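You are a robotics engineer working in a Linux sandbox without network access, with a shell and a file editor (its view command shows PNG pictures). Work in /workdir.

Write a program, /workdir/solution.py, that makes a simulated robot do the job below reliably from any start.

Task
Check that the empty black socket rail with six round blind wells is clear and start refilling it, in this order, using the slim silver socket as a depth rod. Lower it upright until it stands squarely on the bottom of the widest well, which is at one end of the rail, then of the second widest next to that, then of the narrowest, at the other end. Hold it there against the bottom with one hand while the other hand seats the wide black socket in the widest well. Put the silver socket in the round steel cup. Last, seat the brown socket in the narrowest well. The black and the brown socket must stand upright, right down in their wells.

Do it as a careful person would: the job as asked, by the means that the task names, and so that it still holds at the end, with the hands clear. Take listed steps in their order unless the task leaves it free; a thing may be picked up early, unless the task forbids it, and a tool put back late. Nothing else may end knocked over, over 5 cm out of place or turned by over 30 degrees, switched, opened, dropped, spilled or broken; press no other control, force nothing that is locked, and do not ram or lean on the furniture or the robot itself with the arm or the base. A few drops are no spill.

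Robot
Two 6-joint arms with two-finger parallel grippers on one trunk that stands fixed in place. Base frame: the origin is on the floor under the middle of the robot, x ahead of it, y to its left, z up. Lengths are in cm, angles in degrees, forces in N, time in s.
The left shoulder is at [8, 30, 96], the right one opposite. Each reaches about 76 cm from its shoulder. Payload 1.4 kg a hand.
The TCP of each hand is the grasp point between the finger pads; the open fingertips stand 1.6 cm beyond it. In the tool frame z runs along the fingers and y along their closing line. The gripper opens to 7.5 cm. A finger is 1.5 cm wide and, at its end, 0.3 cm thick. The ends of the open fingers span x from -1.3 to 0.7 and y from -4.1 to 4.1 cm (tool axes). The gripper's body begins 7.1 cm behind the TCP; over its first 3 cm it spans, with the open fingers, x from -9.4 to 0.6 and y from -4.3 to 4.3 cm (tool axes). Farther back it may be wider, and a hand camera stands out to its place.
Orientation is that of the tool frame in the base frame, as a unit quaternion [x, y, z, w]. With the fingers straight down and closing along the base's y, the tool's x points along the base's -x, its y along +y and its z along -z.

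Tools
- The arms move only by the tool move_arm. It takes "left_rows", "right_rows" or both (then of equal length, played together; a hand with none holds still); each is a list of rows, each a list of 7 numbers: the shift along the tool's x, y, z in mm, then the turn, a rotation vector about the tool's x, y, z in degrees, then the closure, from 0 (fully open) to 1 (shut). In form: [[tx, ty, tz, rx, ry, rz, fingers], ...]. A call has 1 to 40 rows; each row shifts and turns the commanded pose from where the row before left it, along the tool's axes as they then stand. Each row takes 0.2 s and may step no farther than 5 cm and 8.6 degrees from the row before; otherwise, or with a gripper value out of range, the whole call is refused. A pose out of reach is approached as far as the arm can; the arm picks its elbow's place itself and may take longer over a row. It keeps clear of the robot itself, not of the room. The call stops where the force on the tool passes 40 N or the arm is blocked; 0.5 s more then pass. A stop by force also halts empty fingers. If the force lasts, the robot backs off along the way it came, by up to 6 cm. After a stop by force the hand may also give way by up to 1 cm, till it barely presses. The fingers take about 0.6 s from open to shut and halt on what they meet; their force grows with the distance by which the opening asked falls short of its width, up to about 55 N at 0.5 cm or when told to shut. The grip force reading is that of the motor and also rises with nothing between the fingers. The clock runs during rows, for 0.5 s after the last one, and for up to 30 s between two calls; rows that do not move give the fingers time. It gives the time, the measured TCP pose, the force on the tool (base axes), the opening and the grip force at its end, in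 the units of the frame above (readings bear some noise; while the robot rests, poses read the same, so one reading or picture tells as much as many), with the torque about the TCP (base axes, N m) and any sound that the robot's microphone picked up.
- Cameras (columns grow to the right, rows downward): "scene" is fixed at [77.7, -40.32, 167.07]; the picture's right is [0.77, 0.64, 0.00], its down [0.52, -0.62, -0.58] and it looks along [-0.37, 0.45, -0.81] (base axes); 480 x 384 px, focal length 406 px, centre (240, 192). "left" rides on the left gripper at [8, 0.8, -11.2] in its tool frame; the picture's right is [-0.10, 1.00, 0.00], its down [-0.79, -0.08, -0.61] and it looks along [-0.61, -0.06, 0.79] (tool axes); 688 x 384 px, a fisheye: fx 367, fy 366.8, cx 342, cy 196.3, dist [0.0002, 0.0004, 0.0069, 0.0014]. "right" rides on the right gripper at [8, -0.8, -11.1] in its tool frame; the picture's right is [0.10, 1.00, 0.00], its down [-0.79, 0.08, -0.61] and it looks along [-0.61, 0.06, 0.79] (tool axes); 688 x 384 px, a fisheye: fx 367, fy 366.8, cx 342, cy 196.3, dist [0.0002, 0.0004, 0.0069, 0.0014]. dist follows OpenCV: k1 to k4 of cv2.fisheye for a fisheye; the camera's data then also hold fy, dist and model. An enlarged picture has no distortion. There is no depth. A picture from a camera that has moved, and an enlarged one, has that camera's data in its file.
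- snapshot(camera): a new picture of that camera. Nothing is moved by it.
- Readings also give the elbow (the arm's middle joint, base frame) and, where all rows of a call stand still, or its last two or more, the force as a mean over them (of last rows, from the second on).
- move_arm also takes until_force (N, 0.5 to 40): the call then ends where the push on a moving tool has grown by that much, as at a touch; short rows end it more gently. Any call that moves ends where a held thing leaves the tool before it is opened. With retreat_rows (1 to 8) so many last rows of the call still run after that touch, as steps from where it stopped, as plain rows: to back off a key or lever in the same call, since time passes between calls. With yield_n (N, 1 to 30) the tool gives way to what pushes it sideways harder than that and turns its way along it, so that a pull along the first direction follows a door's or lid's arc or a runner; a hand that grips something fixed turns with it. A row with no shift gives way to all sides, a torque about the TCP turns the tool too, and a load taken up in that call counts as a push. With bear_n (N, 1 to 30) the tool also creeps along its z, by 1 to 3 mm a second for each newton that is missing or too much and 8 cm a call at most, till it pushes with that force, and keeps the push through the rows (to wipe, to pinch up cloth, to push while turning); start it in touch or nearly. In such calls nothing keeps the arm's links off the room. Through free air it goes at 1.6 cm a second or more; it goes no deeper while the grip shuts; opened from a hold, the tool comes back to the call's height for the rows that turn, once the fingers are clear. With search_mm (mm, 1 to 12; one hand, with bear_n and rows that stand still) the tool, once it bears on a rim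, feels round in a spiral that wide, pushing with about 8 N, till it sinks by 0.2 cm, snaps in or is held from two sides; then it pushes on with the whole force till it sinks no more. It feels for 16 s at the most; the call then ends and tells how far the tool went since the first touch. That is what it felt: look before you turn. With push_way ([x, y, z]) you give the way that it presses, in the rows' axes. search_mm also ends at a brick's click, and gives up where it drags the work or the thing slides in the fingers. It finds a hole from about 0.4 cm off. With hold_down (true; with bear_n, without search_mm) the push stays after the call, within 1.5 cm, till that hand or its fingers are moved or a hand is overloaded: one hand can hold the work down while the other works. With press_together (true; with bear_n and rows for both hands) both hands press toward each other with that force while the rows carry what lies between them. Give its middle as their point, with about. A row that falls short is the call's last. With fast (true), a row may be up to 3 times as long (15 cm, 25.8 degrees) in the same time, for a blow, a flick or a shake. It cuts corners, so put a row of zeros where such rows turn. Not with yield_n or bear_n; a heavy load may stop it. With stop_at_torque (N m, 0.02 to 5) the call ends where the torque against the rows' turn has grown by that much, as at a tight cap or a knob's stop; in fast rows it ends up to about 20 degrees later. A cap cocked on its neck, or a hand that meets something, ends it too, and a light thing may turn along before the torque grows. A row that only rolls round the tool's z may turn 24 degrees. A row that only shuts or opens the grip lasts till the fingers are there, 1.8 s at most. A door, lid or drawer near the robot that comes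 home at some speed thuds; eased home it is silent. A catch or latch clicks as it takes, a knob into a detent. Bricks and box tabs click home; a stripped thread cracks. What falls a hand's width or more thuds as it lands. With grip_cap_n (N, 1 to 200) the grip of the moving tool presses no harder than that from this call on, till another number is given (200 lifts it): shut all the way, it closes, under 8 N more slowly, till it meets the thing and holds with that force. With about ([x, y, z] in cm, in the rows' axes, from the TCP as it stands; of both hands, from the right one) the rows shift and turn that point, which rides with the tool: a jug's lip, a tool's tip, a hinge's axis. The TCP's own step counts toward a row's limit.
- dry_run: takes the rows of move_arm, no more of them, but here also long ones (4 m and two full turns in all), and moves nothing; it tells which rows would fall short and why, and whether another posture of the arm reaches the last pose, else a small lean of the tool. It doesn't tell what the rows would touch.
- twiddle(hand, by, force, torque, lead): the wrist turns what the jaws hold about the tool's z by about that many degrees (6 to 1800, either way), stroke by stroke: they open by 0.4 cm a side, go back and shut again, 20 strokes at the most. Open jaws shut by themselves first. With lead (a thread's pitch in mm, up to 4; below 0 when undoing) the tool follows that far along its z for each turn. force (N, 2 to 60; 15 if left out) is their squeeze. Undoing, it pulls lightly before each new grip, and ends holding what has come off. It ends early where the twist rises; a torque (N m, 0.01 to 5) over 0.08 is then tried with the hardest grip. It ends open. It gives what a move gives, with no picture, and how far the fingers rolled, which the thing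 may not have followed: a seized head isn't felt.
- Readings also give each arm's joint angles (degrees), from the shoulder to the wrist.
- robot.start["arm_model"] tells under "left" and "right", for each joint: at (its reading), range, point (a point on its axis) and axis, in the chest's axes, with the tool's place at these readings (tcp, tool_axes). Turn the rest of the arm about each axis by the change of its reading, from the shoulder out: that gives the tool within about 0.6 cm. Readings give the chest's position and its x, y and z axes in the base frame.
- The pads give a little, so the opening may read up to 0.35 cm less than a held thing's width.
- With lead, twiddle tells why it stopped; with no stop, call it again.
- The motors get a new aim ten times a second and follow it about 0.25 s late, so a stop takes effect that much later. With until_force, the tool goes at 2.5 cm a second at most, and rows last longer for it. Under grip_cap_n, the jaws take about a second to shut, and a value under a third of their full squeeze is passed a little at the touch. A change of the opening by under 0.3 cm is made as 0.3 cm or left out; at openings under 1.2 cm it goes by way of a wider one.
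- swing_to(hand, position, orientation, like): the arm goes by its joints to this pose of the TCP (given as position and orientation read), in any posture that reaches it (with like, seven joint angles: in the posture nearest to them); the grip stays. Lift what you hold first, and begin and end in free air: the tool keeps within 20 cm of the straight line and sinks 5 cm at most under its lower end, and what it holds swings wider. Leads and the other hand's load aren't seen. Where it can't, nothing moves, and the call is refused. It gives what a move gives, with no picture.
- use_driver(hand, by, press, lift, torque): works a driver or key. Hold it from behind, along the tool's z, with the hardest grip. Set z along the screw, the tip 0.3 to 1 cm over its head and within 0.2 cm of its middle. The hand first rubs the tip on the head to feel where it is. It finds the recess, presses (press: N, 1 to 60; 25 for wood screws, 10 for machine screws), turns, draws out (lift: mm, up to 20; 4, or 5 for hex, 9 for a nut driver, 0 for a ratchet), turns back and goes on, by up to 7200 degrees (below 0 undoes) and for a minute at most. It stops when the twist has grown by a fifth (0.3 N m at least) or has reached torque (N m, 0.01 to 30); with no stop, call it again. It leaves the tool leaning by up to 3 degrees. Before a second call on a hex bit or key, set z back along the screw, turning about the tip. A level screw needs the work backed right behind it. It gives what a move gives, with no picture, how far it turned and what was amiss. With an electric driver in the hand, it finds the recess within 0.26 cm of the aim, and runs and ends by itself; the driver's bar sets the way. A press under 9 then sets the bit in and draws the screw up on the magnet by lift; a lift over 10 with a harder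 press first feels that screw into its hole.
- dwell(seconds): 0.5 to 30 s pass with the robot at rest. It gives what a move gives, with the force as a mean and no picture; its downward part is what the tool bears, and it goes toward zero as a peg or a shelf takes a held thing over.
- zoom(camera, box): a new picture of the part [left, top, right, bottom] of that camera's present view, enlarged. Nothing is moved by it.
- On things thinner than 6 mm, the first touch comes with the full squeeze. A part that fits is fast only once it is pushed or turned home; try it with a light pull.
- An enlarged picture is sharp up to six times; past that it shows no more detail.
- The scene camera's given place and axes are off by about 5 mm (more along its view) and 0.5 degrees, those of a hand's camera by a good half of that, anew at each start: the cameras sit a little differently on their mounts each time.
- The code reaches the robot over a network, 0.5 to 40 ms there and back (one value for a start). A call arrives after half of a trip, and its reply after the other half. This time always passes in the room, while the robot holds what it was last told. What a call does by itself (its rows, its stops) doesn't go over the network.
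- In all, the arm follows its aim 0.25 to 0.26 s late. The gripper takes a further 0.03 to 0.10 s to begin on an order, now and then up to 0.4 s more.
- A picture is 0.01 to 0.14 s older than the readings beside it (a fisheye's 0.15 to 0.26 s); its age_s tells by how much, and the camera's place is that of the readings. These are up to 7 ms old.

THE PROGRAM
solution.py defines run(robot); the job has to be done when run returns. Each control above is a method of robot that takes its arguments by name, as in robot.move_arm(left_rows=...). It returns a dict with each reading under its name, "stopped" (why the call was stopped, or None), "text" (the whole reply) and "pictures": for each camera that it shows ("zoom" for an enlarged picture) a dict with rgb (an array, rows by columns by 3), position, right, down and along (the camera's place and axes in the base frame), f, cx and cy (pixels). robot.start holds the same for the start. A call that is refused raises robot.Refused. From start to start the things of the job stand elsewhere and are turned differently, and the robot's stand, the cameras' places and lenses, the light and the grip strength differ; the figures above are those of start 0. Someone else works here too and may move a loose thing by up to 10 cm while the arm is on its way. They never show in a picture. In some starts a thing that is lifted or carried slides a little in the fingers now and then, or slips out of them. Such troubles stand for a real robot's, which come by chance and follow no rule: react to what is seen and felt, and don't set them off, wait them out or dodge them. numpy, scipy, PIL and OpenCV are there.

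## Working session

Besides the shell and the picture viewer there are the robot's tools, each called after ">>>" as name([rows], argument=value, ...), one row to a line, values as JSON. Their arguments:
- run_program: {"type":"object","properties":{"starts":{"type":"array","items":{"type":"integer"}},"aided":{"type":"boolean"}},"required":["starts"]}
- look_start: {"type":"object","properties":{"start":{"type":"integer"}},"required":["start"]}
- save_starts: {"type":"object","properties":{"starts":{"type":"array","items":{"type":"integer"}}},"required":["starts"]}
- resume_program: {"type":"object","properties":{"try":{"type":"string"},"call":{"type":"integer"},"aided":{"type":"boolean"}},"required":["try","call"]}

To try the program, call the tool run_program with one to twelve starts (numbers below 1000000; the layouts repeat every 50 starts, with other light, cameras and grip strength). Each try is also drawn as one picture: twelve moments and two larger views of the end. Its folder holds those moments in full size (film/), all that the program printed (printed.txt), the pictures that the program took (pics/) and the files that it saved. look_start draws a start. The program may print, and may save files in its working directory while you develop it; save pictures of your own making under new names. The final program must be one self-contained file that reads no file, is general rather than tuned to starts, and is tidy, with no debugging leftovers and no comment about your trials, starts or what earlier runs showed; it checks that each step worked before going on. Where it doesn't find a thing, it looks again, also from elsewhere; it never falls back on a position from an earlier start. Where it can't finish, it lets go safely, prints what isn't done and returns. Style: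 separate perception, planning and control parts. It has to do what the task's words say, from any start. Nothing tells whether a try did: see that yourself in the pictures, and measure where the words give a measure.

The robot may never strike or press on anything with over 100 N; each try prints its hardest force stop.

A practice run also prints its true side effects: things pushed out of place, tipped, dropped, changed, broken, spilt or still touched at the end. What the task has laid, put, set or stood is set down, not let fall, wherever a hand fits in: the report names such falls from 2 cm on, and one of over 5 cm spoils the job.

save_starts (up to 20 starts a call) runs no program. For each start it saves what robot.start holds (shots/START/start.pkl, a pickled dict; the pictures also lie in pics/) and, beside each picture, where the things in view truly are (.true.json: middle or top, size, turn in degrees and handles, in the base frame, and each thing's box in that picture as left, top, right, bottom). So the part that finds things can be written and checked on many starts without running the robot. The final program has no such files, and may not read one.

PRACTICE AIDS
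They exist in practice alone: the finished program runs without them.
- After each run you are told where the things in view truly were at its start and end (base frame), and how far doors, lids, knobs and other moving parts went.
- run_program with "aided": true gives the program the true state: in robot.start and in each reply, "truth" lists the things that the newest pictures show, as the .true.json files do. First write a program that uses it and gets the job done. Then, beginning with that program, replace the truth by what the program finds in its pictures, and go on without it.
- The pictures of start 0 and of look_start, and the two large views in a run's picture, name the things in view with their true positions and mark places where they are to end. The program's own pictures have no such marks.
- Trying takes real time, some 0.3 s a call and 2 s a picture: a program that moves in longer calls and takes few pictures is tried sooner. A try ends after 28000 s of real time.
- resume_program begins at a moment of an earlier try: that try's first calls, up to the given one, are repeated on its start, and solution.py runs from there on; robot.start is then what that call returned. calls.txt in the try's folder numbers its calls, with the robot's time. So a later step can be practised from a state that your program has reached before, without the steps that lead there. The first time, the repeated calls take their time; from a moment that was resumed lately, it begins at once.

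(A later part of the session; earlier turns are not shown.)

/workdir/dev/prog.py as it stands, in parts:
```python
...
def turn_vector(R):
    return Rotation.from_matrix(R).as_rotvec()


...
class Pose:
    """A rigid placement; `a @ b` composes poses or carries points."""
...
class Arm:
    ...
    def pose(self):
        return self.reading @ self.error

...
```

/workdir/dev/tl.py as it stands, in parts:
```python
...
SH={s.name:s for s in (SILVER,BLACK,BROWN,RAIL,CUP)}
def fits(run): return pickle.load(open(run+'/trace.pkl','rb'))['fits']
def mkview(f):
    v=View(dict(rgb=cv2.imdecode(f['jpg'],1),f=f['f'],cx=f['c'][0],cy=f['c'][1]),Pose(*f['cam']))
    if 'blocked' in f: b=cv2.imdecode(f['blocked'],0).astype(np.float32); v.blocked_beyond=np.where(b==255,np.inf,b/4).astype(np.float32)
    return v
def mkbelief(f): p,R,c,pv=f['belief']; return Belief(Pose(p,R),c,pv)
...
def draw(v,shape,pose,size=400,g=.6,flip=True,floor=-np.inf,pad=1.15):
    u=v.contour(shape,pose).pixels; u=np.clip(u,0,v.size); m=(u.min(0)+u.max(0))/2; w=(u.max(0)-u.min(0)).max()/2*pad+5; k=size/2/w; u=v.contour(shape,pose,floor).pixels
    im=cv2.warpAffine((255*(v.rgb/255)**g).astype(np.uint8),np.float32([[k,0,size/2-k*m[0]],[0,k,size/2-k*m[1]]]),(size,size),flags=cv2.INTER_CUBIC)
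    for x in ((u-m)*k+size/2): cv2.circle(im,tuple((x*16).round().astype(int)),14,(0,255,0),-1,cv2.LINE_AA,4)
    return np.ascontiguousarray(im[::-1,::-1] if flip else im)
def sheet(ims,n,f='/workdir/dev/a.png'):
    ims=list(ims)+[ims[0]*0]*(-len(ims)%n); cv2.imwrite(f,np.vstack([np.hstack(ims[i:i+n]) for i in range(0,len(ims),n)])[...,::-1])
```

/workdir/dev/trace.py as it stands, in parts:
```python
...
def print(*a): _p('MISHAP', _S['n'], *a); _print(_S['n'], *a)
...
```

>>> run_program(starts=[33,34,35,36,37,38,39,51,54,57,58,67], aided=true)

```text
start 33: the program ran to its end; ended at 341 s after 321 calls; force stops 0; side effects: none; picture: runs/020_start33/film.png
truly, at the start (base frame, cm): deep socket middle [43.3, 12.8, 88.5], turned 40.0 degrees; 21 mm well of the 14 to 21 mm rail top [57.0, 6.9, 86.4], turned -120.0 degrees; 19 mm well of the 14 to 21 mm rail top [55.2, 3.8, 86.4], turned -120.0 degrees; 14 mm well of the 14 to 21 mm rail top [48.8, -7.3, 86.4], turned -120.0 degrees; impact socket middle [45.4, 26.1, 87.5], turned 84.0 degrees; steel parts cup middle [64.9, -19.2, 88.5], turned 176.0 degrees; wrench socket middle [39.7, -5.4, 88.0], turned 138.0 degrees; angle iron middle [34.5, -36.3, 87.5], turned -90.0 degrees; box of staples middle [36.5, 36.0, 87.7], turned -80.0 degrees; wire wheel middle [48.0, 44.5, 98.5], turned to 0.0 degrees (shut 0.0, open 360.0); tape measure middle [48.9, -46.8, 89.5], turned -50.0 degrees; bench grinder cord middle [75.1, 36.2, 90.0]; socket rail middle [53.0, 0.0, 87.1], turned -120.0 degrees; ratchet strap middle [76.4, -36.9, 89.5], turned -60.0 degrees; grinding wheel middle [48.0, 67.5, 98.5], turned to 0.0 degrees (shut 0.0, open 360.0); bench grinder plug middle [86.7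, 27.0, 110.0], turned -90.0 degrees
truly, at the end (base frame, cm): deep socket middle [64.9, -19.4, 88.8], turned -1.0 degrees; 21 mm well of the 14 to 21 mm rail top [57.2, 6.7, 86.4], turned -121.0 degrees; 19 mm well of the 14 to 21 mm rail top [55.3, 3.6, 86.4], turned -121.0 degrees; 14 mm well of the 14 to 21 mm rail top [48.7, -7.4, 86.4], turned -121.0 degrees; impact socket middle [57.0, 6.7, 87.9], turned 66.0 degrees; steel parts cup middle [64.9, -19.2, 88.5], turned 177.0 degrees; wrench socket middle [48.8, -7.6, 88.4], turned 133.0 degrees; wire wheel eye shield middle [38.4, 44.5, 107.3], turned to -0.0 degrees (shut 0.0, open 70.0); box of staples middle [36.5, 36.0, 87.7], turned -80.0 degrees; angle iron middle [34.5, -36.3, 87.5], turned -90.0 degrees; wire wheel middle [48.0, 44.5, 98.5], turned to 0.0 degrees (shut 0.0, open 360.0); tape measure middle [48.9, -46.8, 89.5], turned -50.0 degrees; grinding wheel eye shield middle [38.4, 67.5, 107.3], turned to -0.0 degrees (shut 0.0, open 70.0); socket rail middle [53.1, -0.2, 87.1], turned -121.0 degrees; grinding wheel middle [48.0, 67.5, 98.5], turned to 0.0 degrees (shut 0.0, open 360.0)
truly, parts that move: wire wheel turns from 0 (shut) to 360 (open) degrees: 0 at the start, 0 to 0 on the way, 0 at the end; grinding wheel turns from 0 (shut) to 360 (open) degrees: 0 at the start, 0 to 0 on the way, 0 at the end; grinding wheel eye shield turns from 0 (shut) to 70 (open) degrees: -0 at the start, -0 to -0 on the way, -0 at the end; wire wheel eye shield turns from 0 (shut) to 70 (open) degrees: -0 at the start, -0 to -0 on the way, -0 at the end
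254 Mishap: the right arm stopped: stopped in row 4 (right hand): the held thing left the tool; the commanded pose is now the measured one.

start 34: the program ran to its end; ended at 317 s after 298 calls; force stops 0; side effects: none; picture: runs/020_start34/film.png
truly, at the start (base frame, cm): deep socket middle [40.5, 5.9, 88.5], turned 160.0 degrees; 21 mm well of the 14 to 21 mm rail top [62.0, 6.9, 86.4], turned -120.0 degrees; 19 mm well of the 14 to 21 mm rail top [60.2, 3.8, 86.4], turned -120.0 degrees; 14 mm well of the 14 to 21 mm rail top [53.8, -7.3, 86.4], turned -120.0 degrees; impact socket middle [49.0, 19.8, 87.5], turned 159.0 degrees; steel parts cup middle [61.1, -34.1, 88.5], turned -85.0 degrees; wrench socket middle [41.4, -2.9, 88.0], turned 76.0 degrees; angle iron middle [39.5, -36.3, 87.5], turned -90.0 degrees; box of staples middle [41.5, 36.0, 87.7], turned -80.0 degrees; wire wheel eye shield middle [43.4, 44.5, 107.3], turned to -0.0 degrees (shut 0.0, open 70.0); wire wheel middle [53.0, 44.5, 98.5], turned to 0.0 degrees (shut 0.0, open 360.0); tape measure middle [53.9, -46.8, 89.5], turned -50.0 degrees; grinder switch middle [46.1, 56.0, 89.6], turned to -0.0 degrees (shut 0.0, open 50.0); socket rail middle [58.0, 0.0, 87.1], turned -120.0 degrees
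truly, at the end (base frame, cm): deep socket middle [60.0, -33.9, 88.8], turned 103.0 degrees; 21 mm well of the 14 to 21 mm rail top [62.0, 7.0, 86.4], turned -120.0 degrees; 19 mm well of the 14 to 21 mm rail top [60.2, 3.8, 86.4], turned -120.0 degrees; 14 mm well of the 14 to 21 mm rail top [53.8, -7.3, 86.4], turned -120.0 degrees; impact socket middle [61.8, 6.9, 87.9], turned 151.0 degrees; steel parts cup middle [61.1, -34.1, 88.5], turned -86.0 degrees; wrench socket middle [53.6, -7.4, 88.4], turned 63.0 degrees; box of staples middle [41.5, 36.0, 87.7], turned -80.0 degrees; angle iron middle [39.5, -36.3, 87.5], turned -90.0 degrees; wire wheel eye shield middle [43.4, 44.5, 107.3], turned to -0.0 degrees (shut 0.0, open 70.0); wire wheel middle [53.0, 44.5, 98.5], turned to 0.0 degrees (shut 0.0, open 360.0); tape measure middle [53.9, -46.8, 89.5], turned -50.0 degrees; grinder switch middle [46.1, 56.0, 89.6], turned to -0.0 degrees (shut 0.0, open 50.0); socket rail middle [58.0, 0.0, 87.1], turned -120.0 degrees
truly, parts that move: wire wheel eye shield turns from 0 (shut) to 70 (open) degrees: -0 at the start, -0 to -0 on the way, -0 at the end; wire wheel turns from 0 (shut) to 360 (open) degrees: 0 at the start, 0 to 0 on the way, 0 at the end; grinder switch turns from 0 (shut) to 50 (open) degrees: -0 at the start, -0 to -0 on the way, -0 at the end

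start 35: the program ran to its end; ended at 327 s after 309 calls; force stops 0; side effects: none; picture: runs/020_start35/film.png
truly, at the start (base frame, cm): deep socket middle [39.8, -5.0, 88.5], turned -38.0 degrees; 21 mm well of the 14 to 21 mm rail top [62.0, 6.9, 86.4], turned -120.0 degrees; 19 mm well of the 14 to 21 mm rail top [60.2, 3.8, 86.4], turned -120.0 degrees; 14 mm well of the 14 to 21 mm rail top [53.8, -7.3, 86.4], turned -120.0 degrees; impact socket middle [37.9, 16.4, 87.5], turned -90.0 degrees; steel parts cup middle [55.0, -32.7, 88.5], turned 109.0 degrees; wrench socket middle [44.4, -26.5, 88.0], turned 54.0 degrees; angle iron middle [39.5, -36.3, 87.5], turned -90.0 degrees; box of staples middle [41.5, 36.0, 87.7], turned -80.0 degrees; wire wheel eye shield middle [43.4, 44.5, 107.3], turned to -0.0 degrees (shut 0.0, open 70.0); wire wheel middle [53.0, 44.5, 98.5], turned to 0.0 degrees (shut 0.0, open 360.0); tape measure middle [53.9, -46.8, 89.5], turned -50.0 degrees; grinder switch middle [46.1, 56.0, 89.6], turned to -0.0 degrees (shut 0.0, open 50.0); socket rail middle [58.0, 0.0, 87.1], turned -120.0 degrees; grinding wheel eye shield middle [43.4, 67.5, 107.3], turned to -0.0 degrees (shut 0.0, open 70.0); grinding wheel middle [53.0, 67.5, 98.5], turned to 0.0 degrees (shut 0.0, open 360.0)
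truly, at the end (base frame, cm): deep socket middle [54.9, -32.8, 88.8], turned -79.0 degrees; 21 mm well of the 14 to 21 mm rail top [62.0, 6.9, 86.4], turned -120.0 degrees; 19 mm well of the 14 to 21 mm rail top [60.2, 3.8, 86.4], turned -120.0 degrees; 14 mm well of the 14 to 21 mm rail top [53.8, -7.3, 86.4], turned -120.0 degrees; impact socket middle [62.3, 7.0, 87.9], turned -88.0 degrees; steel parts cup middle [55.0, -32.7, 88.5], turned 109.0 degrees; wrench socket middle [54.0, -7.3, 88.4], turned 74.0 degrees; wire wheel eye shield middle [43.4, 44.5, 107.3], turned to -0.0 degrees (shut 0.0, open 70.0); angle iron middle [39.5, -36.3, 87.5], turned -90.0 degrees; box of staples middle [41.5, 36.0, 87.7], turned -80.0 degrees; wire wheel middle [53.0, 44.5, 98.5], turned to 0.0 degrees (shut 0.0, open 360.0); tape measure middle [53.9, -46.8, 89.5], turned -50.0 degrees; grinder switch middle [46.1, 56.0, 89.6], turned to -0.0 degrees (shut 0.0, open 50.0); grinding wheel eye shield middle [43.4, 67.5, 107.3], turned to -0.0 degrees (shut 0.0, open 70.0); socket rail middle [58.0, 0.0, 87.1], turned -120.0 degrees
truly, parts that move: wire wheel eye shield turns from 0 (shut) to 70 (open) degrees: -0 at the start, -0 to -0 on the way, -0 at the end; wire wheel turns from 0 (shut) to 360 (open) degrees: 0 at the start, 0 to 0 on the way, 0 at the end; grinder switch turns from 0 (shut) to 50 (open) degrees: -0 at the start, -0 to -0 on the way, -0 at the end; grinding wheel eye shield turns from 0 (shut) to 70 (open) degrees: -0 at the start, -0 to -0 on the way, -0 at the end; grinding wheel turns from 0 (shut) to 360 (open) degrees: 0 at the start, 0 to 0 on the way, 0 at the end

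start 36: the program ran to its end; ended at 377 s after 356 calls; force stops 0; side effects: none; picture: runs/020_start36/film.png
truly, at the start (base frame, cm): deep socket middle [43.0, 14.7, 88.5], turned 64.0 degrees; 21 mm well of the 14 to 21 mm rail top [67.0, 21.9, 86.4], turned -120.0 degrees; 19 mm well of the 14 to 21 mm rail top [65.2, 18.8, 86.4], turned -120.0 degrees; 14 mm well of the 14 to 21 mm rail top [58.8, 7.7, 86.4], turned -120.0 degrees; impact socket middle [49.7, 22.1, 87.5], turned 96.0 degrees; steel parts cup middle [65.0, -17.5, 88.5], turned 139.0 degrees; wrench socket middle [51.1, 7.6, 88.0], turned -122.0 degrees; angle iron middle [44.5, -21.3, 87.5], turned -90.0 degrees; tape measure middle [58.9, -31.8, 89.5], turned -50.0 degrees; box of staples middle [46.5, 51.0, 87.7], turned -80.0 degrees; socket rail middle [63.0, 15.0, 87.1], turned -120.0 degrees; wire wheel eye shield middle [48.4, 59.5, 107.3], turned to -0.0 degrees (shut 0.0, open 70.0); wire wheel middle [58.0, 59.5, 98.5], turned to 0.0 degrees (shut 0.0, open 360.0)
truly, at the end (base frame, cm): deep socket middle [65.1, -17.5, 88.8], turned 11.0 degrees; 21 mm well of the 14 to 21 mm rail top [66.9, 21.8, 86.4], turned -119.0 degrees; 19 mm well of the 14 to 21 mm rail top [65.1, 18.6, 86.4], turned -119.0 degrees; 14 mm well of the 14 to 21 mm rail top [58.8, 7.4, 86.4], turned -119.0 degrees; impact socket middle [66.8, 21.7, 87.9], turned 102.0 degrees; steel parts cup middle [65.0, -17.5, 88.5], turned 139.0 degrees; wrench socket middle [58.9, 7.3, 88.4], turned -126.0 degrees; angle iron middle [44.5, -21.3, 87.5], turned -90.0 degrees; box of staples middle [46.5, 51.0, 87.7], turned -80.0 degrees; tape measure middle [58.9, -31.8, 89.5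], turned -50.0 degrees; wire wheel eye shield middle [48.4, 59.5, 107.3], turned to -0.0 degrees (shut 0.0, open 70.0); socket rail middle [63.0, 14.8, 87.1], turned -119.0 degrees; wire wheel middle [58.0, 59.5, 98.5], turned to 0.0 degrees (shut 0.0, open 360.0)
truly, parts that move: wire wheel eye shield turns from 0 (shut) to 70 (open) degrees: -0 at the start, -0 to -0 on the way, -0 at the end; wire wheel turns from 0 (shut) to 360 (open) degrees: 0 at the start, 0 to 0 on the way, 0 at the end

start 37: the program ran to its end; ended at 352 s after 339 calls; force stops 0; side effects: none; picture: runs/020_start37/film.png
truly, at the start (base frame, cm): deep socket middle [47.3, 6.6, 88.5], turned 23.0 degrees; 21 mm well of the 14 to 21 mm rail top [62.0, 6.9, 86.4], turned -120.0 degrees; 19 mm well of the 14 to 21 mm rail top [60.2, 3.8, 86.4], turned -120.0 degrees; 14 mm well of the 14 to 21 mm rail top [53.8, -7.3, 86.4], turned -120.0 degrees; impact socket middle [43.6, 14.0, 87.5], turned 57.0 degrees; steel parts cup middle [64.2, -32.7, 88.5], turned 95.0 degrees; wrench socket middle [56.8, -16.2, 88.0], turned 65.0 degrees; angle iron middle [39.5, -36.3, 87.5], turned -90.0 degrees; box of staples middle [41.5, 36.0, 87.7], turned -80.0 degrees; wire wheel eye shield middle [43.4, 44.5, 107.3], turned to -0.0 degrees (shut 0.0, open 70.0); wire wheel middle [53.0, 44.5, 98.5], turned to 0.0 degrees (shut 0.0, open 360.0); tape measure middle [53.9, -46.8, 89.5], turned -50.0 degrees; grinder switch middle [46.1, 56.0, 89.6], turned to -0.0 degrees (shut 0.0, open 50.0); socket rail middle [58.0, 0.0, 87.1], turned -120.0 degrees; grinding wheel middle [53.0, 67.5, 98.5], turned to 0.0 degrees (shut 0.0, open 360.0)
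truly, at the end (base frame, cm): deep socket middle [64.6, -32.8, 88.8], turned -29.0 degrees; 21 mm well of the 14 to 21 mm rail top [62.4, 6.7, 86.4], turned -121.0 degrees; 19 mm well of the 14 to 21 mm rail top [60.5, 3.6, 86.4], turned -121.0 degrees; 14 mm well of the 14 to 21 mm rail top [53.8, -7.4, 86.4], turned -121.0 degrees; impact socket middle [62.6, 6.6, 87.9], turned 57.0 degrees; steel parts cup middle [64.2, -32.7, 88.5], turned 95.0 degrees; wrench socket middle [53.9, -7.4, 88.4], turned 74.0 degrees; box of staples middle [41.5, 36.0, 87.7], turned -80.0 degrees; wire wheel eye shield middle [43.4, 44.5, 107.3], turned to -0.0 degrees (shut 0.0, open 70.0); angle iron middle [39.5, -36.3, 87.5], turned -90.0 degrees; wire wheel middle [53.0, 44.5, 98.5], turned to 0.0 degrees (shut 0.0, open 360.0); tape measure middle [53.9, -46.8, 89.5], turned -50.0 degrees; grinder switch middle [46.1, 56.0, 89.6], turned to -0.0 degrees (shut 0.0, open 50.0); socket rail middle [58.3, -0.1, 87.1], turned -121.0 degrees; grinding wheel middle [53.0, 67.5, 98.5], turned to 0.0 degrees (shut 0.0, open 360.0)
truly, parts that move: wire wheel eye shield turns from 0 (shut) to 70 (open) degrees: -0 at the start, -0 to -0 on the way, -0 at the end; wire wheel turns from 0 (shut) to 360 (open) degrees: 0 at the start, 0 to 0 on the way, 0 at the end; grinder switch turns from 0 (shut) to 50 (open) degrees: -0 at the start, -0 to -0 on the way, -0 at the end; grinding wheel turns from 0 (shut) to 360 (open) degrees: 0 at the start, 0 to 0 on the way, 0 at the end; grinding wheel eye shield turns from 0 (shut) to 70 (open) degrees: -0 at the start, -0 to -0 on the way, -0 at the end

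start 38: the program ran to its end; ended at 344 s after 322 calls; force stops 0; side effects: none; picture: runs/020_start38/film.png
truly, at the start (base frame, cm): deep socket middle [45.0, -6.2, 88.5], turned -154.0 degrees; 21 mm well of the 14 to 21 mm rail top [62.0, 11.9, 86.4], turned -120.0 degrees; 19 mm well of the 14 to 21 mm rail top [60.2, 8.8, 86.4], turned -120.0 degrees; 14 mm well of the 14 to 21 mm rail top [53.8, -2.3, 86.4], turned -120.0 degrees; impact socket middle [38.8, 16.1, 87.5], turned 131.0 degrees; steel parts cup middle [57.6, -25.6, 88.5], turned 146.0 degrees; wrench socket middle [56.8, -8.8, 88.0], turned 25.0 degrees; angle iron middle [39.5, -31.3, 87.5], turned -90.0 degrees; box of staples middle [41.5, 41.0, 87.7], turned -80.0 degrees; wire wheel middle [53.0, 49.5, 98.5], turned to 0.0 degrees (shut 0.0, open 360.0); tape measure middle [53.9, -41.8, 89.5], turned -50.0 degrees; wire wheel eye shield middle [43.4, 49.5, 107.3], turned to -0.0 degrees (shut 0.0, open 70.0); socket rail middle [58.0, 5.0, 87.1], turned -120.0 degrees; grinder switch middle [46.1, 61.0, 89.6], turned to -0.0 degrees (shut 0.0, open 50.0); bench grinder cord middle [80.1, 41.2, 90.0]
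truly, at the end (base frame, cm): deep socket middle [57.5, -25.7, 88.8], turned -180.0 degrees; 21 mm well of the 14 to 21 mm rail top [62.1, 11.9, 86.4], turned -120.0 degrees; 19 mm well of the 14 to 21 mm rail top [60.2, 8.8, 86.4], turned -120.0 degrees; 14 mm well of the 14 to 21 mm rail top [53.8, -2.3, 86.4], turned -120.0 degrees; impact socket middle [62.2, 12.0, 87.9], turned 138.0 degrees; steel parts cup middle [57.6, -25.6, 88.5], turned 146.0 degrees; wrench socket middle [53.6, -2.3, 88.4], turned 30.0 degrees; angle iron middle [39.5, -31.3, 87.5], turned -90.0 degrees; box of staples middle [41.5, 41.0, 87.7], turned -80.0 degrees; wire wheel eye shield middle [43.4, 49.5, 107.3], turned to -0.0 degrees (shut 0.0, open 70.0); wire wheel middle [53.0, 49.5, 98.5], turned to 0.0 degrees (shut 0.0, open 360.0); tape measure middle [53.9, -41.8, 89.5], turned -50.0 degrees; grinder switch middle [46.1, 61.0, 89.6], turned to -0.0 degrees (shut 0.0, open 50.0); socket rail middle [58.0, 5.0, 87.1], turned -120.0 degrees
truly, parts that move: wire wheel turns from 0 (shut) to 360 (open) degrees: 0 at the start, 0 to 0 on the way, 0 at the end; wire wheel eye shield turns from 0 (shut) to 70 (open) degrees: -0 at the start, -0 to -0 on the way, -0 at the end; grinder switch turns from 0 (shut) to 50 (open) degrees: -0 at the start, -0 to -0 on the way, -0 at the end; grinding wheel eye shield turns from 0 (shut) to 70 (open) degrees: -0 at the start, -0 to -0 on the way, -0 at the end
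255 Mishap: the brown socket is not where it was.

start 39: the program ran to its end; ended at 325 s after 312 calls; force stops 0; side effects: none; picture: runs/020_start39/film.png
truly, at the start (base frame, cm): deep socket middle [48.5, 4.8, 88.5], turned -105.0 degrees; 21 mm well of the 14 to 21 mm rail top [62.0, 11.9, 86.4], turned -120.0 degrees; 19 mm well of the 14 to 21 mm rail top [60.2, 8.8, 86.4], turned -120.0 degrees; 14 mm well of the 14 to 21 mm rail top [53.8, -2.3, 86.4], turned -120.0 degrees; impact socket middle [52.4, 26.4, 87.5], turned -32.0 degrees; steel parts cup middle [59.0, -18.4, 88.5], turned 170.0 degrees; wrench socket middle [43.4, -6.0, 88.0], turned 175.0 degrees; angle iron middle [39.5, -31.3, 87.5], turned -90.0 degrees; box of staples middle [41.5, 41.0, 87.7], turned -80.0 degrees; wire wheel middle [53.0, 49.5, 98.5], turned to 0.0 degrees (shut 0.0, open 360.0); tape measure middle [53.9, -41.8, 89.5], turned -50.0 degrees; socket rail middle [58.0, 5.0, 87.1], turned -120.0 degrees; grinder switch middle [46.1, 61.0, 89.6], turned to -0.0 degrees (shut 0.0, open 50.0); bench grinder cord middle [80.1, 41.2, 90.0]
truly, at the end (base frame, cm): deep socket middle [59.2, -18.6, 88.8], turned -130.0 degrees; 21 mm well of the 14 to 21 mm rail top [62.1, 11.9, 86.4], turned -120.0 degrees; 19 mm well of the 14 to 21 mm rail top [60.2, 8.8, 86.4], turned -120.0 degrees; 14 mm well of the 14 to 21 mm rail top [53.8, -2.3, 86.4], turned -120.0 degrees; impact socket middle [62.0, 12.0, 87.9], turned -46.0 degrees; steel parts cup middle [59.0, -18.4, 88.5], turned 170.0 degrees; wrench socket middle [53.6, -2.2, 88.4], turned 173.0 degrees; angle iron middle [39.5, -31.3, 87.5], turned -90.0 degrees; box of staples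 middle [41.5, 41.0, 87.7], turned -80.0 degrees; tape measure middle [53.9, -41.8, 89.5], turned -50.0 degrees; wire wheel middle [53.0, 49.5, 98.5], turned to 0.0 degrees (shut 0.0, open 360.0); grinder switch middle [46.1, 61.0, 89.6], turned to -0.0 degrees (shut 0.0, open 50.0); socket rail middle [58.0, 5.0, 87.1], turned -120.0 degrees
truly, parts that move: wire wheel turns from 0 (shut) to 360 (open) degrees: 0 at the start, 0 to 0 on the way, 0 at the end; grinder switch turns from 0 (shut) to 50 (open) degrees: -0 at the start, -0 to -0 on the way, -0 at the end

start 51: the program ran to its end; ended at 431 s after 401 calls; force stops 0; side effects: none; picture: runs/020_start51/film.png
truly, at the start (base frame, cm): deep socket middle [43.9, 4.7, 88.5], turned 139.0 degrees; 21 mm well of the 14 to 21 mm rail top [67.0, 1.9, 86.4], turned -120.0 degrees; 19 mm well of the 14 to 21 mm rail top [65.2, -1.2, 86.4], turned -120.0 degrees; 14 mm well of the 14 to 21 mm rail top [58.8, -12.3, 86.4], turned -120.0 degrees; impact socket middle [65.5, 13.5, 87.5], turned -37.0 degrees; steel parts cup middle [78.3, -19.9, 88.5], turned -133.0 degrees; wrench socket middle [50.4, -13.6, 88.0], turned -36.0 degrees; angle iron middle [44.5, -41.3, 87.5], turned -90.0 degrees; box of staples middle [46.5, 31.0, 87.7], turned -80.0 degrees; wire wheel eye shield middle [48.4, 39.5, 107.3], turned to -0.0 degrees (shut 0.0, open 70.0); tape measure middle [58.9, -51.8, 89.5], turned -50.0 degrees; grinder switch middle [51.1, 51.0, 89.6], turned to -0.0 degrees (shut 0.0, open 50.0); wire wheel middle [58.0, 39.5, 98.5], turned to 0.0 degrees (shut 0.0, open 360.0); socket rail middle [63.0, -5.0, 87.1], turned -120.0 degrees; grinding wheel eye shield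 middle [48.4, 62.5, 107.3], turned to -0.0 degrees (shut 0.0, open 70.0); grinding wheel middle [58.0, 62.5, 98.5], turned to 0.0 degrees (shut 0.0, open 360.0)
truly, at the end (base frame, cm): deep socket middle [77.2, -20.2, 88.8], turned 114.0 degrees; 21 mm well of the 14 to 21 mm rail top [67.2, 1.8, 86.4], turned -120.0 degrees; 19 mm well of the 14 to 21 mm rail top [65.3, -1.3, 86.4], turned -120.0 degrees; 14 mm well of the 14 to 21 mm rail top [58.8, -12.4, 86.4], turned -120.0 degrees; impact socket middle [67.1, 1.9, 87.9], turned -47.0 degrees; steel parts cup middle [78.3, -19.9, 88.5], turned -133.0 degrees; wrench socket middle [58.8, -12.5, 88.4], turned -39.0 degrees; wire wheel eye shield middle [48.4, 39.5, 107.3], turned to -0.0 degrees (shut 0.0, open 70.0); box of staples middle [46.5, 31.0, 87.7], turned -80.0 degrees; angle iron middle [44.5, -41.3, 87.5], turned -90.0 degrees; wire wheel middle [58.0, 39.5, 98.5], turned to 0.0 degrees (shut 0.0, open 360.0); grinder switch middle [51.1, 51.0, 89.6], turned to -0.0 degrees (shut 0.0, open 50.0); grinding wheel eye shield middle [48.4, 62.5, 107.3], turned to -0.0 degrees (shut 0.0, open 70.0); tape measure middle [58.9, -51.8, 89.5], turned -50.0 degrees; grinding wheel middle [58.0, 62.5, 98.5], turned to 0.0 degrees (shut 0.0, open 360.0); socket rail middle [63.1, -5.1, 87.1], turned -120.0 degrees
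truly, parts that move: wire wheel eye shield turns from 0 (shut) to 70 (open) degrees: -0 at the start, -0 to -0 on the way, -0 at the end; grinder switch turns from 0 (shut) to 50 (open) degrees: -0 at the start, -0 to -0 on the way, -0 at the end; wire wheel turns from 0 (shut) to 360 (open) degrees: 0 at the start, 0 to 0 on the way, 0 at the end; grinding wheel eye shield turns from 0 (shut) to 70 (open) degrees: -0 at the start, -0 to -0 on the way, -0 at the end; grinding wheel turns from 0 (shut) to 360 (open) degrees: 0 at the start, 0 to 0 on the way, 0 at the end

start 54: the program ran to its end; ended at 439 s after 402 calls; force stops 0; side effects: none; picture: runs/020_start54/film.png
truly, at the start (base frame, cm): deep socket middle [45.5, 1.1, 88.5], turned 163.0 degrees; 21 mm well of the 14 to 21 mm rail top [67.0, 1.9, 86.4], turned -120.0 degrees; 19 mm well of the 14 to 21 mm rail top [65.2, -1.2, 86.4], turned -120.0 degrees; 14 mm well of the 14 to 21 mm rail top [58.8, -12.3, 86.4], turned -120.0 degrees; impact socket middle [55.2, 10.0, 87.5], turned 151.0 degrees; steel parts cup middle [58.7, -34.2, 88.5], turned 96.0 degrees; wrench socket middle [49.9, -9.6, 88.0], turned -39.0 degrees; angle iron middle [44.5, -41.3, 87.5], turned -90.0 degrees; box of staples middle [46.5, 31.0, 87.7], turned -80.0 degrees; wire wheel eye shield middle [48.4, 39.5, 107.3], turned to -0.0 degrees (shut 0.0, open 70.0); tape measure middle [58.9, -51.8, 89.5], turned -50.0 degrees; grinder switch middle [51.1, 51.0, 89.6], turned to -0.0 degrees (shut 0.0, open 50.0); wire wheel middle [58.0, 39.5, 98.5], turned to 0.0 degrees (shut 0.0, open 360.0); socket rail middle [63.0, -5.0, 87.1], turned -120.0 degrees; grinding wheel eye shield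 middle [48.4, 62.5, 107.3], turned to -0.0 degrees (shut 0.0, open 70.0); grinding wheel middle [58.0, 62.5, 98.5], turned to 0.0 degrees (shut 0.0, open 360.0)
truly, at the end (base frame, cm): deep socket middle [58.5, -34.3, 88.8], turned 130.0 degrees; 21 mm well of the 14 to 21 mm rail top [67.4, 1.7, 86.4], turned -121.0 degrees; 19 mm well of the 14 to 21 mm rail top [65.5, -1.4, 86.4], turned -121.0 degrees; 14 mm well of the 14 to 21 mm rail top [58.8, -12.4, 86.4], turned -121.0 degrees; impact socket middle [67.4, 1.9, 87.9], turned 177.0 degrees; steel parts cup middle [58.7, -34.2, 88.5], turned 96.0 degrees; wrench socket middle [58.8, -12.3, 88.4], turned -48.0 degrees; wire wheel eye shield middle [48.4, 39.5, 107.3], turned to -0.0 degrees (shut 0.0, open 70.0); box of staples middle [46.5, 31.0, 87.7], turned -80.0 degrees; angle iron middle [44.5, -41.3, 87.5], turned -90.0 degrees; wire wheel middle [58.0, 39.5, 98.5], turned to 0.0 degrees (shut 0.0, open 360.0); grinder switch middle [51.1, 51.0, 89.6], turned to -0.0 degrees (shut 0.0, open 50.0); grinding wheel eye shield middle [48.4, 62.5, 107.3], turned to -0.0 degrees (shut 0.0, open 70.0); tape measure middle [58.9, -51.8, 89.5], turned -50.0 degrees; grinding wheel middle [58.0, 62.5, 98.5], turned to 0.0 degrees (shut 0.0, open 360.0); socket rail middle [63.2, -5.1, 87.1], turned -121.0 degrees
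truly, parts that move: wire wheel eye shield turns from 0 (shut) to 70 (open) degrees: -0 at the start, -0 to -0 on the way, -0 at the end; grinder switch turns from 0 (shut) to 50 (open) degrees: -0 at the start, -0 to -0 on the way, -0 at the end; wire wheel turns from 0 (shut) to 360 (open) degrees: 0 at the start, 0 to 0 on the way, 0 at the end; grinding wheel eye shield turns from 0 (shut) to 70 (open) degrees: -0 at the start, -0 to -0 on the way, -0 at the end; grinding wheel turns from 0 (shut) to 360 (open) degrees: 0 at the start, 0 to 0 on the way, 0 at the end

start 57: the program ran to its end; ended at 351 s after 325 calls; force stops 0; side effects: none; picture: runs/020_start57/film.png
truly, at the start (base frame, cm): deep socket middle [49.0, 13.0, 88.5], turned 86.0 degrees; 21 mm well of the 14 to 21 mm rail top [67.0, 11.9, 86.4], turned -120.0 degrees; 19 mm well of the 14 to 21 mm rail top [65.2, 8.8, 86.4], turned -120.0 degrees; 14 mm well of the 14 to 21 mm rail top [58.8, -2.3, 86.4], turned -120.0 degrees; impact socket middle [47.9, 30.6, 87.5], turned 5.0 degrees; steel parts cup middle [79.9, -18.4, 88.5], turned -176.0 degrees; wrench socket middle [46.9, -8.8, 88.0], turned 97.0 degrees; angle iron middle [44.5, -31.3, 87.5], turned -90.0 degrees; box of staples middle [46.5, 41.0, 87.7], turned -80.0 degrees; tape measure middle [58.9, -41.8, 89.5], turned -50.0 degrees; wire wheel eye shield middle [48.4, 49.5, 107.3], turned to -0.0 degrees (shut 0.0, open 70.0); wire wheel middle [58.0, 49.5, 98.5], turned to 0.0 degrees (shut 0.0, open 360.0); grinder switch middle [51.1, 61.0, 89.6], turned to -0.0 degrees (shut 0.0, open 50.0); socket rail middle [63.0, 5.0, 87.1], turned -120.0 degrees
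truly, at the end (base frame, cm): deep socket middle [77.0, -18.8, 88.8], turned 45.0 degrees; 21 mm well of the 14 to 21 mm rail top [67.2, 12.0, 86.4], turned -120.0 degrees; 19 mm well of the 14 to 21 mm rail top [65.4, 8.8, 86.4], turned -120.0 degrees; 14 mm well of the 14 to 21 mm rail top [59.0, -2.3, 86.4], turned -120.0 degrees; impact socket middle [67.4, 12.0, 87.9], turned -1.0 degrees; steel parts cup middle [79.9, -18.4, 88.5], turned -176.0 degrees; wrench socket middle [59.1, -2.3, 88.4], turned 97.0 degrees; angle iron middle [44.5, -31.3, 87.5], turned -90.0 degrees; box of staples middle [46.5, 41.0, 87.7], turned -80.0 degrees; wire wheel eye shield middle [48.4, 49.5, 107.3], turned to -0.0 degrees (shut 0.0, open 70.0); tape measure middle [58.9, -41.8, 89.5], turned -50.0 degrees; wire wheel middle [58.0, 49.5, 98.5], turned to 0.0 degrees (shut 0.0, open 360.0); grinder switch middle [51.1, 61.0, 89.6], turned to -0.0 degrees (shut 0.0, open 50.0)
truly, parts that move: wire wheel eye shield turns from 0 (shut) to 70 (open) degrees: -0 at the start, -0 to -0 on the way, -0 at the end; wire wheel turns from 0 (shut) to 360 (open) degrees: 0 at the start, 0 to 0 on the way, 0 at the end; grinder switch turns from 0 (shut) to 50 (open) degrees: -0 at the start, -0 to -0 on the way, -0 at the end

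start 58: the program ran to its end; ended at 128 s after 99 calls; force stops 0; side effects: none; picture: runs/020_start58/film.png
truly, at the start (base frame, cm): deep socket middle [46.2, -1.1, 88.5], turned 115.0 degrees; 21 mm well of the 14 to 21 mm rail top [67.0, 6.9, 86.4], turned -120.0 degrees; 19 mm well of the 14 to 21 mm rail top [65.2, 3.8, 86.4], turned -120.0 degrees; 14 mm well of the 14 to 21 mm rail top [58.8, -7.3, 86.4], turned -120.0 degrees; impact socket middle [55.4, 15.8, 87.5], turned 115.0 degrees; steel parts cup middle [78.0, -21.4, 88.5], turned 70.0 degrees; wrench socket middle [51.9, -27.3, 88.0], turned -74.0 degrees; angle iron middle [44.5, -36.3, 87.5], turned -90.0 degrees; box of staples middle [46.6, 36.0, 87.7], turned -79.0 degrees; wire wheel eye shield middle [48.4, 44.5, 107.3], turned to -0.0 degrees (shut 0.0, open 70.0); wire wheel middle [58.0, 44.5, 98.5], turned to 0.0 degrees (shut 0.0, open 360.0); tape measure middle [58.9, -46.8, 89.5], turned -50.0 degrees; grinder switch middle [51.1, 56.0, 89.6], turned to -0.0 degrees (shut 0.0, open 50.0); socket rail middle [63.0, 0.0, 87.1], turned -120.0 degrees; grinding wheel eye shield middle [48.4, 67.5, 107.3], turned to -0.0 degrees (shut 0.0, open 70.0); grinding wheel middle [58.0, 67.5, 98.5], turned to 0.0 degrees (shut 0.0, open 360.0)
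truly, at the end (base frame, cm): deep socket middle [46.2, -1.1, 88.5], turned 115.0 degrees; 21 mm well of the 14 to 21 mm rail top [67.0, 6.9, 86.4], turned -120.0 degrees; 19 mm well of the 14 to 21 mm rail top [65.2, 3.8, 86.4], turned -120.0 degrees; 14 mm well of the 14 to 21 mm rail top [58.8, -7.3, 86.4], turned -120.0 degrees; impact socket middle [55.4, 15.8, 87.5], turned 115.0 degrees; steel parts cup middle [78.0, -21.4, 88.5], turned 70.0 degrees; wrench socket middle [51.9, -27.3, 88.0], turned -74.0 degrees; box of staples middle [46.6, 36.0, 87.7], turned -79.0 degrees; angle iron middle [44.5, -36.3, 87.5], turned -90.0 degrees; wire wheel eye shield middle [48.4, 44.5, 107.3], turned to -0.0 degrees (shut 0.0, open 70.0); wire wheel middle [58.0, 44.5, 98.5], turned to 0.0 degrees (shut 0.0, open 360.0); grinder switch middle [51.1, 56.0, 89.6], turned to -0.0 degrees (shut 0.0, open 50.0); tape measure middle [58.9, -46.8, 89.5], turned -50.0 degrees; grinding wheel eye shield middle [48.4, 67.5, 107.3], turned to -0.0 degrees (shut 0.0, open 70.0)
truly, parts that move: wire wheel eye shield turns from 0 (shut) to 70 (open) degrees: -0 at the start, -0 to -0 on the way, -0 at the end; wire wheel turns from 0 (shut) to 360 (open) degrees: 0 at the start, 0 to 0 on the way, 0 at the end; grinder switch turns from 0 (shut) to 50 (open) degrees: -0 at the start, -0 to -0 on the way, -0 at the end; grinding wheel eye shield turns from 0 (shut) to 70 (open) degrees: -0 at the start, -0 to -0 on the way, -0 at the end; grinding wheel turns from 0 (shut) to 360 (open) degrees: 0 at the start, 0 to 0 on the way, 0 at the end
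21 Mishap: the silver socket is not where it was.
36 Mishap: the silver socket is not where it was.
51 Mishap: the silver socket is not where it was.
66 Mishap: the silver socket is not where it was.
81 Mishap: the silver socket is not where it was.
96 Mishap: the silver socket is not where it was.
99 Gave up (the silver socket is not where it was). Not done: sound the widest well; sound the second widest well; sound the narrowest well; seat the black socket while the silver one is held down; put the silver socket in the cup; seat the brown socket.

start 67: the program ran to its end; ended at 387 s after 359 calls; force stops 0; side effects: none; picture: runs/020_start67/film.png
truly, at the start (base frame, cm): deep socket middle [47.0, -13.1, 88.5], turned -118.0 degrees; 21 mm well of the 14 to 21 mm rail top [67.0, 1.9, 86.4], turned -120.0 degrees; 19 mm well of the 14 to 21 mm rail top [65.2, -1.2, 86.4], turned -120.0 degrees; 14 mm well of the 14 to 21 mm rail top [58.8, -12.3, 86.4], turned -120.0 degrees; impact socket middle [58.6, 8.3, 87.5], turned -163.0 degrees; steel parts cup middle [67.2, -22.7, 88.5], turned 0.0 degrees; wrench socket middle [50.2, -28.6, 88.0], turned 53.0 degrees; angle iron middle [44.5, -41.3, 87.5], turned -90.0 degrees; box of staples middle [46.5, 31.0, 87.7], turned -80.0 degrees; tape measure middle [58.9, -51.8, 89.5], turned -50.0 degrees; grinder switch middle [51.1, 51.0, 89.6], turned to -0.0 degrees (shut 0.0, open 50.0); wire wheel middle [58.0, 39.5, 98.5], turned to 0.0 degrees (shut 0.0, open 360.0); socket rail middle [63.0, -5.0, 87.1], turned -120.0 degrees; grinding wheel middle [58.0, 62.5, 98.5], turned to 0.0 degrees (shut 0.0, open 360.0)
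truly, at the end (base frame, cm): deep socket middle [67.0, -22.8, 88.8], turned -147.0 degrees; 21 mm well of the 14 to 21 mm rail top [67.1, 1.8, 86.4], turned -121.0 degrees; 19 mm well of the 14 to 21 mm rail top [65.3, -1.3, 86.4], turned -121.0 degrees; 14 mm well of the 14 to 21 mm rail top [58.7, -12.3, 86.4], turned -121.0 degrees; impact socket middle [67.3, 1.9, 87.9], turned -164.0 degrees; steel parts cup middle [67.2, -22.7, 88.5], turned 0.0 degrees; wrench socket middle [58.8, -12.4, 88.4], turned 69.0 degrees; wire wheel eye shield middle [48.4, 39.5, 107.3], turned to -0.0 degrees (shut 0.0, open 70.0); box of staples middle [46.5, 31.0, 87.7], turned -80.0 degrees; angle iron middle [44.5, -41.3, 87.5], turned -90.0 degrees; wire wheel middle [58.0, 39.5, 98.5], turned to 0.0 degrees (shut 0.0, open 360.0); grinder switch middle [51.1, 51.0, 89.6], turned to -0.0 degrees (shut 0.0, open 50.0); tape measure middle [58.9, -51.8, 89.5], turned -50.0 degrees; grinding wheel middle [58.0, 62.5, 98.5], turned to 0.0 degrees (shut 0.0, open 360.0); socket rail middle [63.0, -5.1, 87.1], turned -121.0 degrees
truly, parts that move: grinder switch turns from 0 (shut) to 50 (open) degrees: -0 at the start, -0 to -0 on the way, -0 at the end; wire wheel turns from 0 (shut) to 360 (open) degrees: 0 at the start, 0 to 0 on the way, 0 at the end; grinding wheel turns from 0 (shut) to 360 (open) degrees: 0 at the start, 0 to 0 on the way, 0 at the end; wire wheel eye shield turns from 0 (shut) to 70 (open) degrees: -0 at the start, -0 to -0 on the way, -0 at the end
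187 Mishap: the black socket is not where it was.
```

```bash
cd /workdir && head -30 runs/020_start58/trace.txt | cut -c1-200; cat > dev/v1.py <<'E'
from tl import *
ims=[]
F=fits('runs/020_start58')
for f in [f for f in F if f['kind']=='sight'][:3]:
    v=mkview(f); b=mkbelief(f); P=Pose(*f['pose']); print(f['n'],v.size, f['radius'], P.p-b.pose.p, np.degrees(turn_vector(P.R@b.pose.R.T)))
    ims.append(draw(v,SH[f['shape']],P,size=500,floor=f['floor'],pad=2.5))
sheet(ims,3)
E
python3 dev/v1.py
```

```text
  mount left 1.01 [-0.13 -0.08  0.3 ]
  mount right 1.00 [ 0.32  0.19 -0.61]
   19 find socket rail [63.35  1.58 86.  ] true [63.   0.  87.1] sc 0.91 sh 1.00 next 0.60
   19 find steel cup [ 78.65 -20.16  86.  ] true [ 78.  -21.4  88.5] sc 0.73 sh 1.00 next 0.20
   19 find black socket [55.46 17.79 86.  ] true [55.4 15.8 87.5] sc 0.77 sh 1.00 next 0.34
   19 find brown socket [ 52.49 -26.3   86.  ] true [ 51.9 -27.3  88. ] sc 0.79 sh 1.00 next 0.41
   19 find silver socket [46.42  0.28 86.  ] true [46.2 -1.1 88.5] sc 0.82 sh 1.00 next 0.35
  plan silver socket [46.42  0.28 86.  ] cost 0.90 tilt 54 slant 0 bite 2.1
   21 sight l silver sc 0.87 sh 1.00 ppc  48 tipz 98.14 d [0. 0. 0.] [0. 0. 0.] err [0. 0. 0.] [0. 0. 0.] FAIL
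 21 END take left t=30.6 silver socket [46.2 -1.1 88.5] 0 rel [-9.35 14.    0.  ] silver [-9.35 14.    0.  ] 0 EXC
MISHAP 21 Mishap: the silver socket is not where it was.
   35 find socket rail [63.35  1.58 86.  ] true [63.   0.  87.1] sc 0.91 sh 1.00 next 0.60
   35 find steel cup [ 78.65 -20.16  86.  ] true [ 78.  -21.4  88.5] sc 0.73 sh 1.00 next 0.30
   35 find black socket [55.46 17.79 86.  ] true [55.4 15.8 87.5] sc 0.77 sh 1.00 next 0.35
   35 find brown socket [ 52.49 -26.3   86.  ] true [ 51.9 -27.3  88. ] sc 0.79 sh 1.00 next 0.42
   35 find silver socket [46.41  0.27 86.  ] true [46.2 -1.1 88.5] sc 0.79 sh 1.00 next 0.35
  plan silver socket [46.41  0.27 86.  ] cost 0.90 tilt 54 slant 0 bite 2.1
   36 sight l silver sc 0.86 sh 1.00 ppc  48 tipz 98.15 d [0. 0. 0.] [0. 0. 0.] err [0. 0. 0.] [0. 0. 0.] FAIL
 36 END take left t=32.3 silver socket [46.2 -1.1 88.5] 0 rel [-9.35 14.    0.  ] silver [-9.35 14.    0.  ] 0 EXC
MISHAP 36 Mishap: the silver socket is not where it was.
   50 find socket rail [63.35  1.58 86.  ] true [63.   0.  87.1] sc 0.91 sh 1.00 next 0.60
   50 find steel cup [ 78.65 -20.16  86.  ] true [ 78.  -21.4  88.5] sc 0.73 sh 1.00 next 0.30
   50 find black socket [55.46 17.79 86.  ] true [55.4 15.8 87.5] sc 0.77 sh 1.00 next 0.35
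   50 find brown socket [ 52.49 -26.3   86.  ] true [ 51.9 -27.3  88. ] sc 0.79 sh 1.00 next 0.41
   50 find silver socket [46.41  0.27 86.  ] true [46.2 -1.1 88.5] sc 0.80 sh 1.00 next 0.35
  plan silver socket [46.41  0.27 86.  ] cost 0.90 tilt 51 slant -0 bite 2.1
   51 sight l silver sc 0.88 sh 1.00 ppc  49 tipz 98.24 d [0. 0. 0.] [0. 0. 0.] err [0. 0. 0.] [0. 0. 0.] FAIL
 51 END take left t=50.4 silver socket [46.2 -1.1 88.5] 0 rel [-9.35 14.    0.  ] silver [-9.35 14.    0.  ] 0 EXC
MISHAP 51 Mishap: the silver socket is not where it was.
   65 find socket rail [63.35  1.58 86.  ] true [63.   0.  87.1] sc 0.91 sh 1.00 next 0.59
21 [688 688] 5.0 [-0.14 -3.7   3.03] [-4.6  -4.74 -0.93]
36 [688 688] 5.0 [-0.17 -3.57  2.92] [-4.49 -4.58 -0.8 ]
51 [688 688] 5.0 [-0.12 -3.6   2.97] [-4.6  -4.7  -0.78]
```

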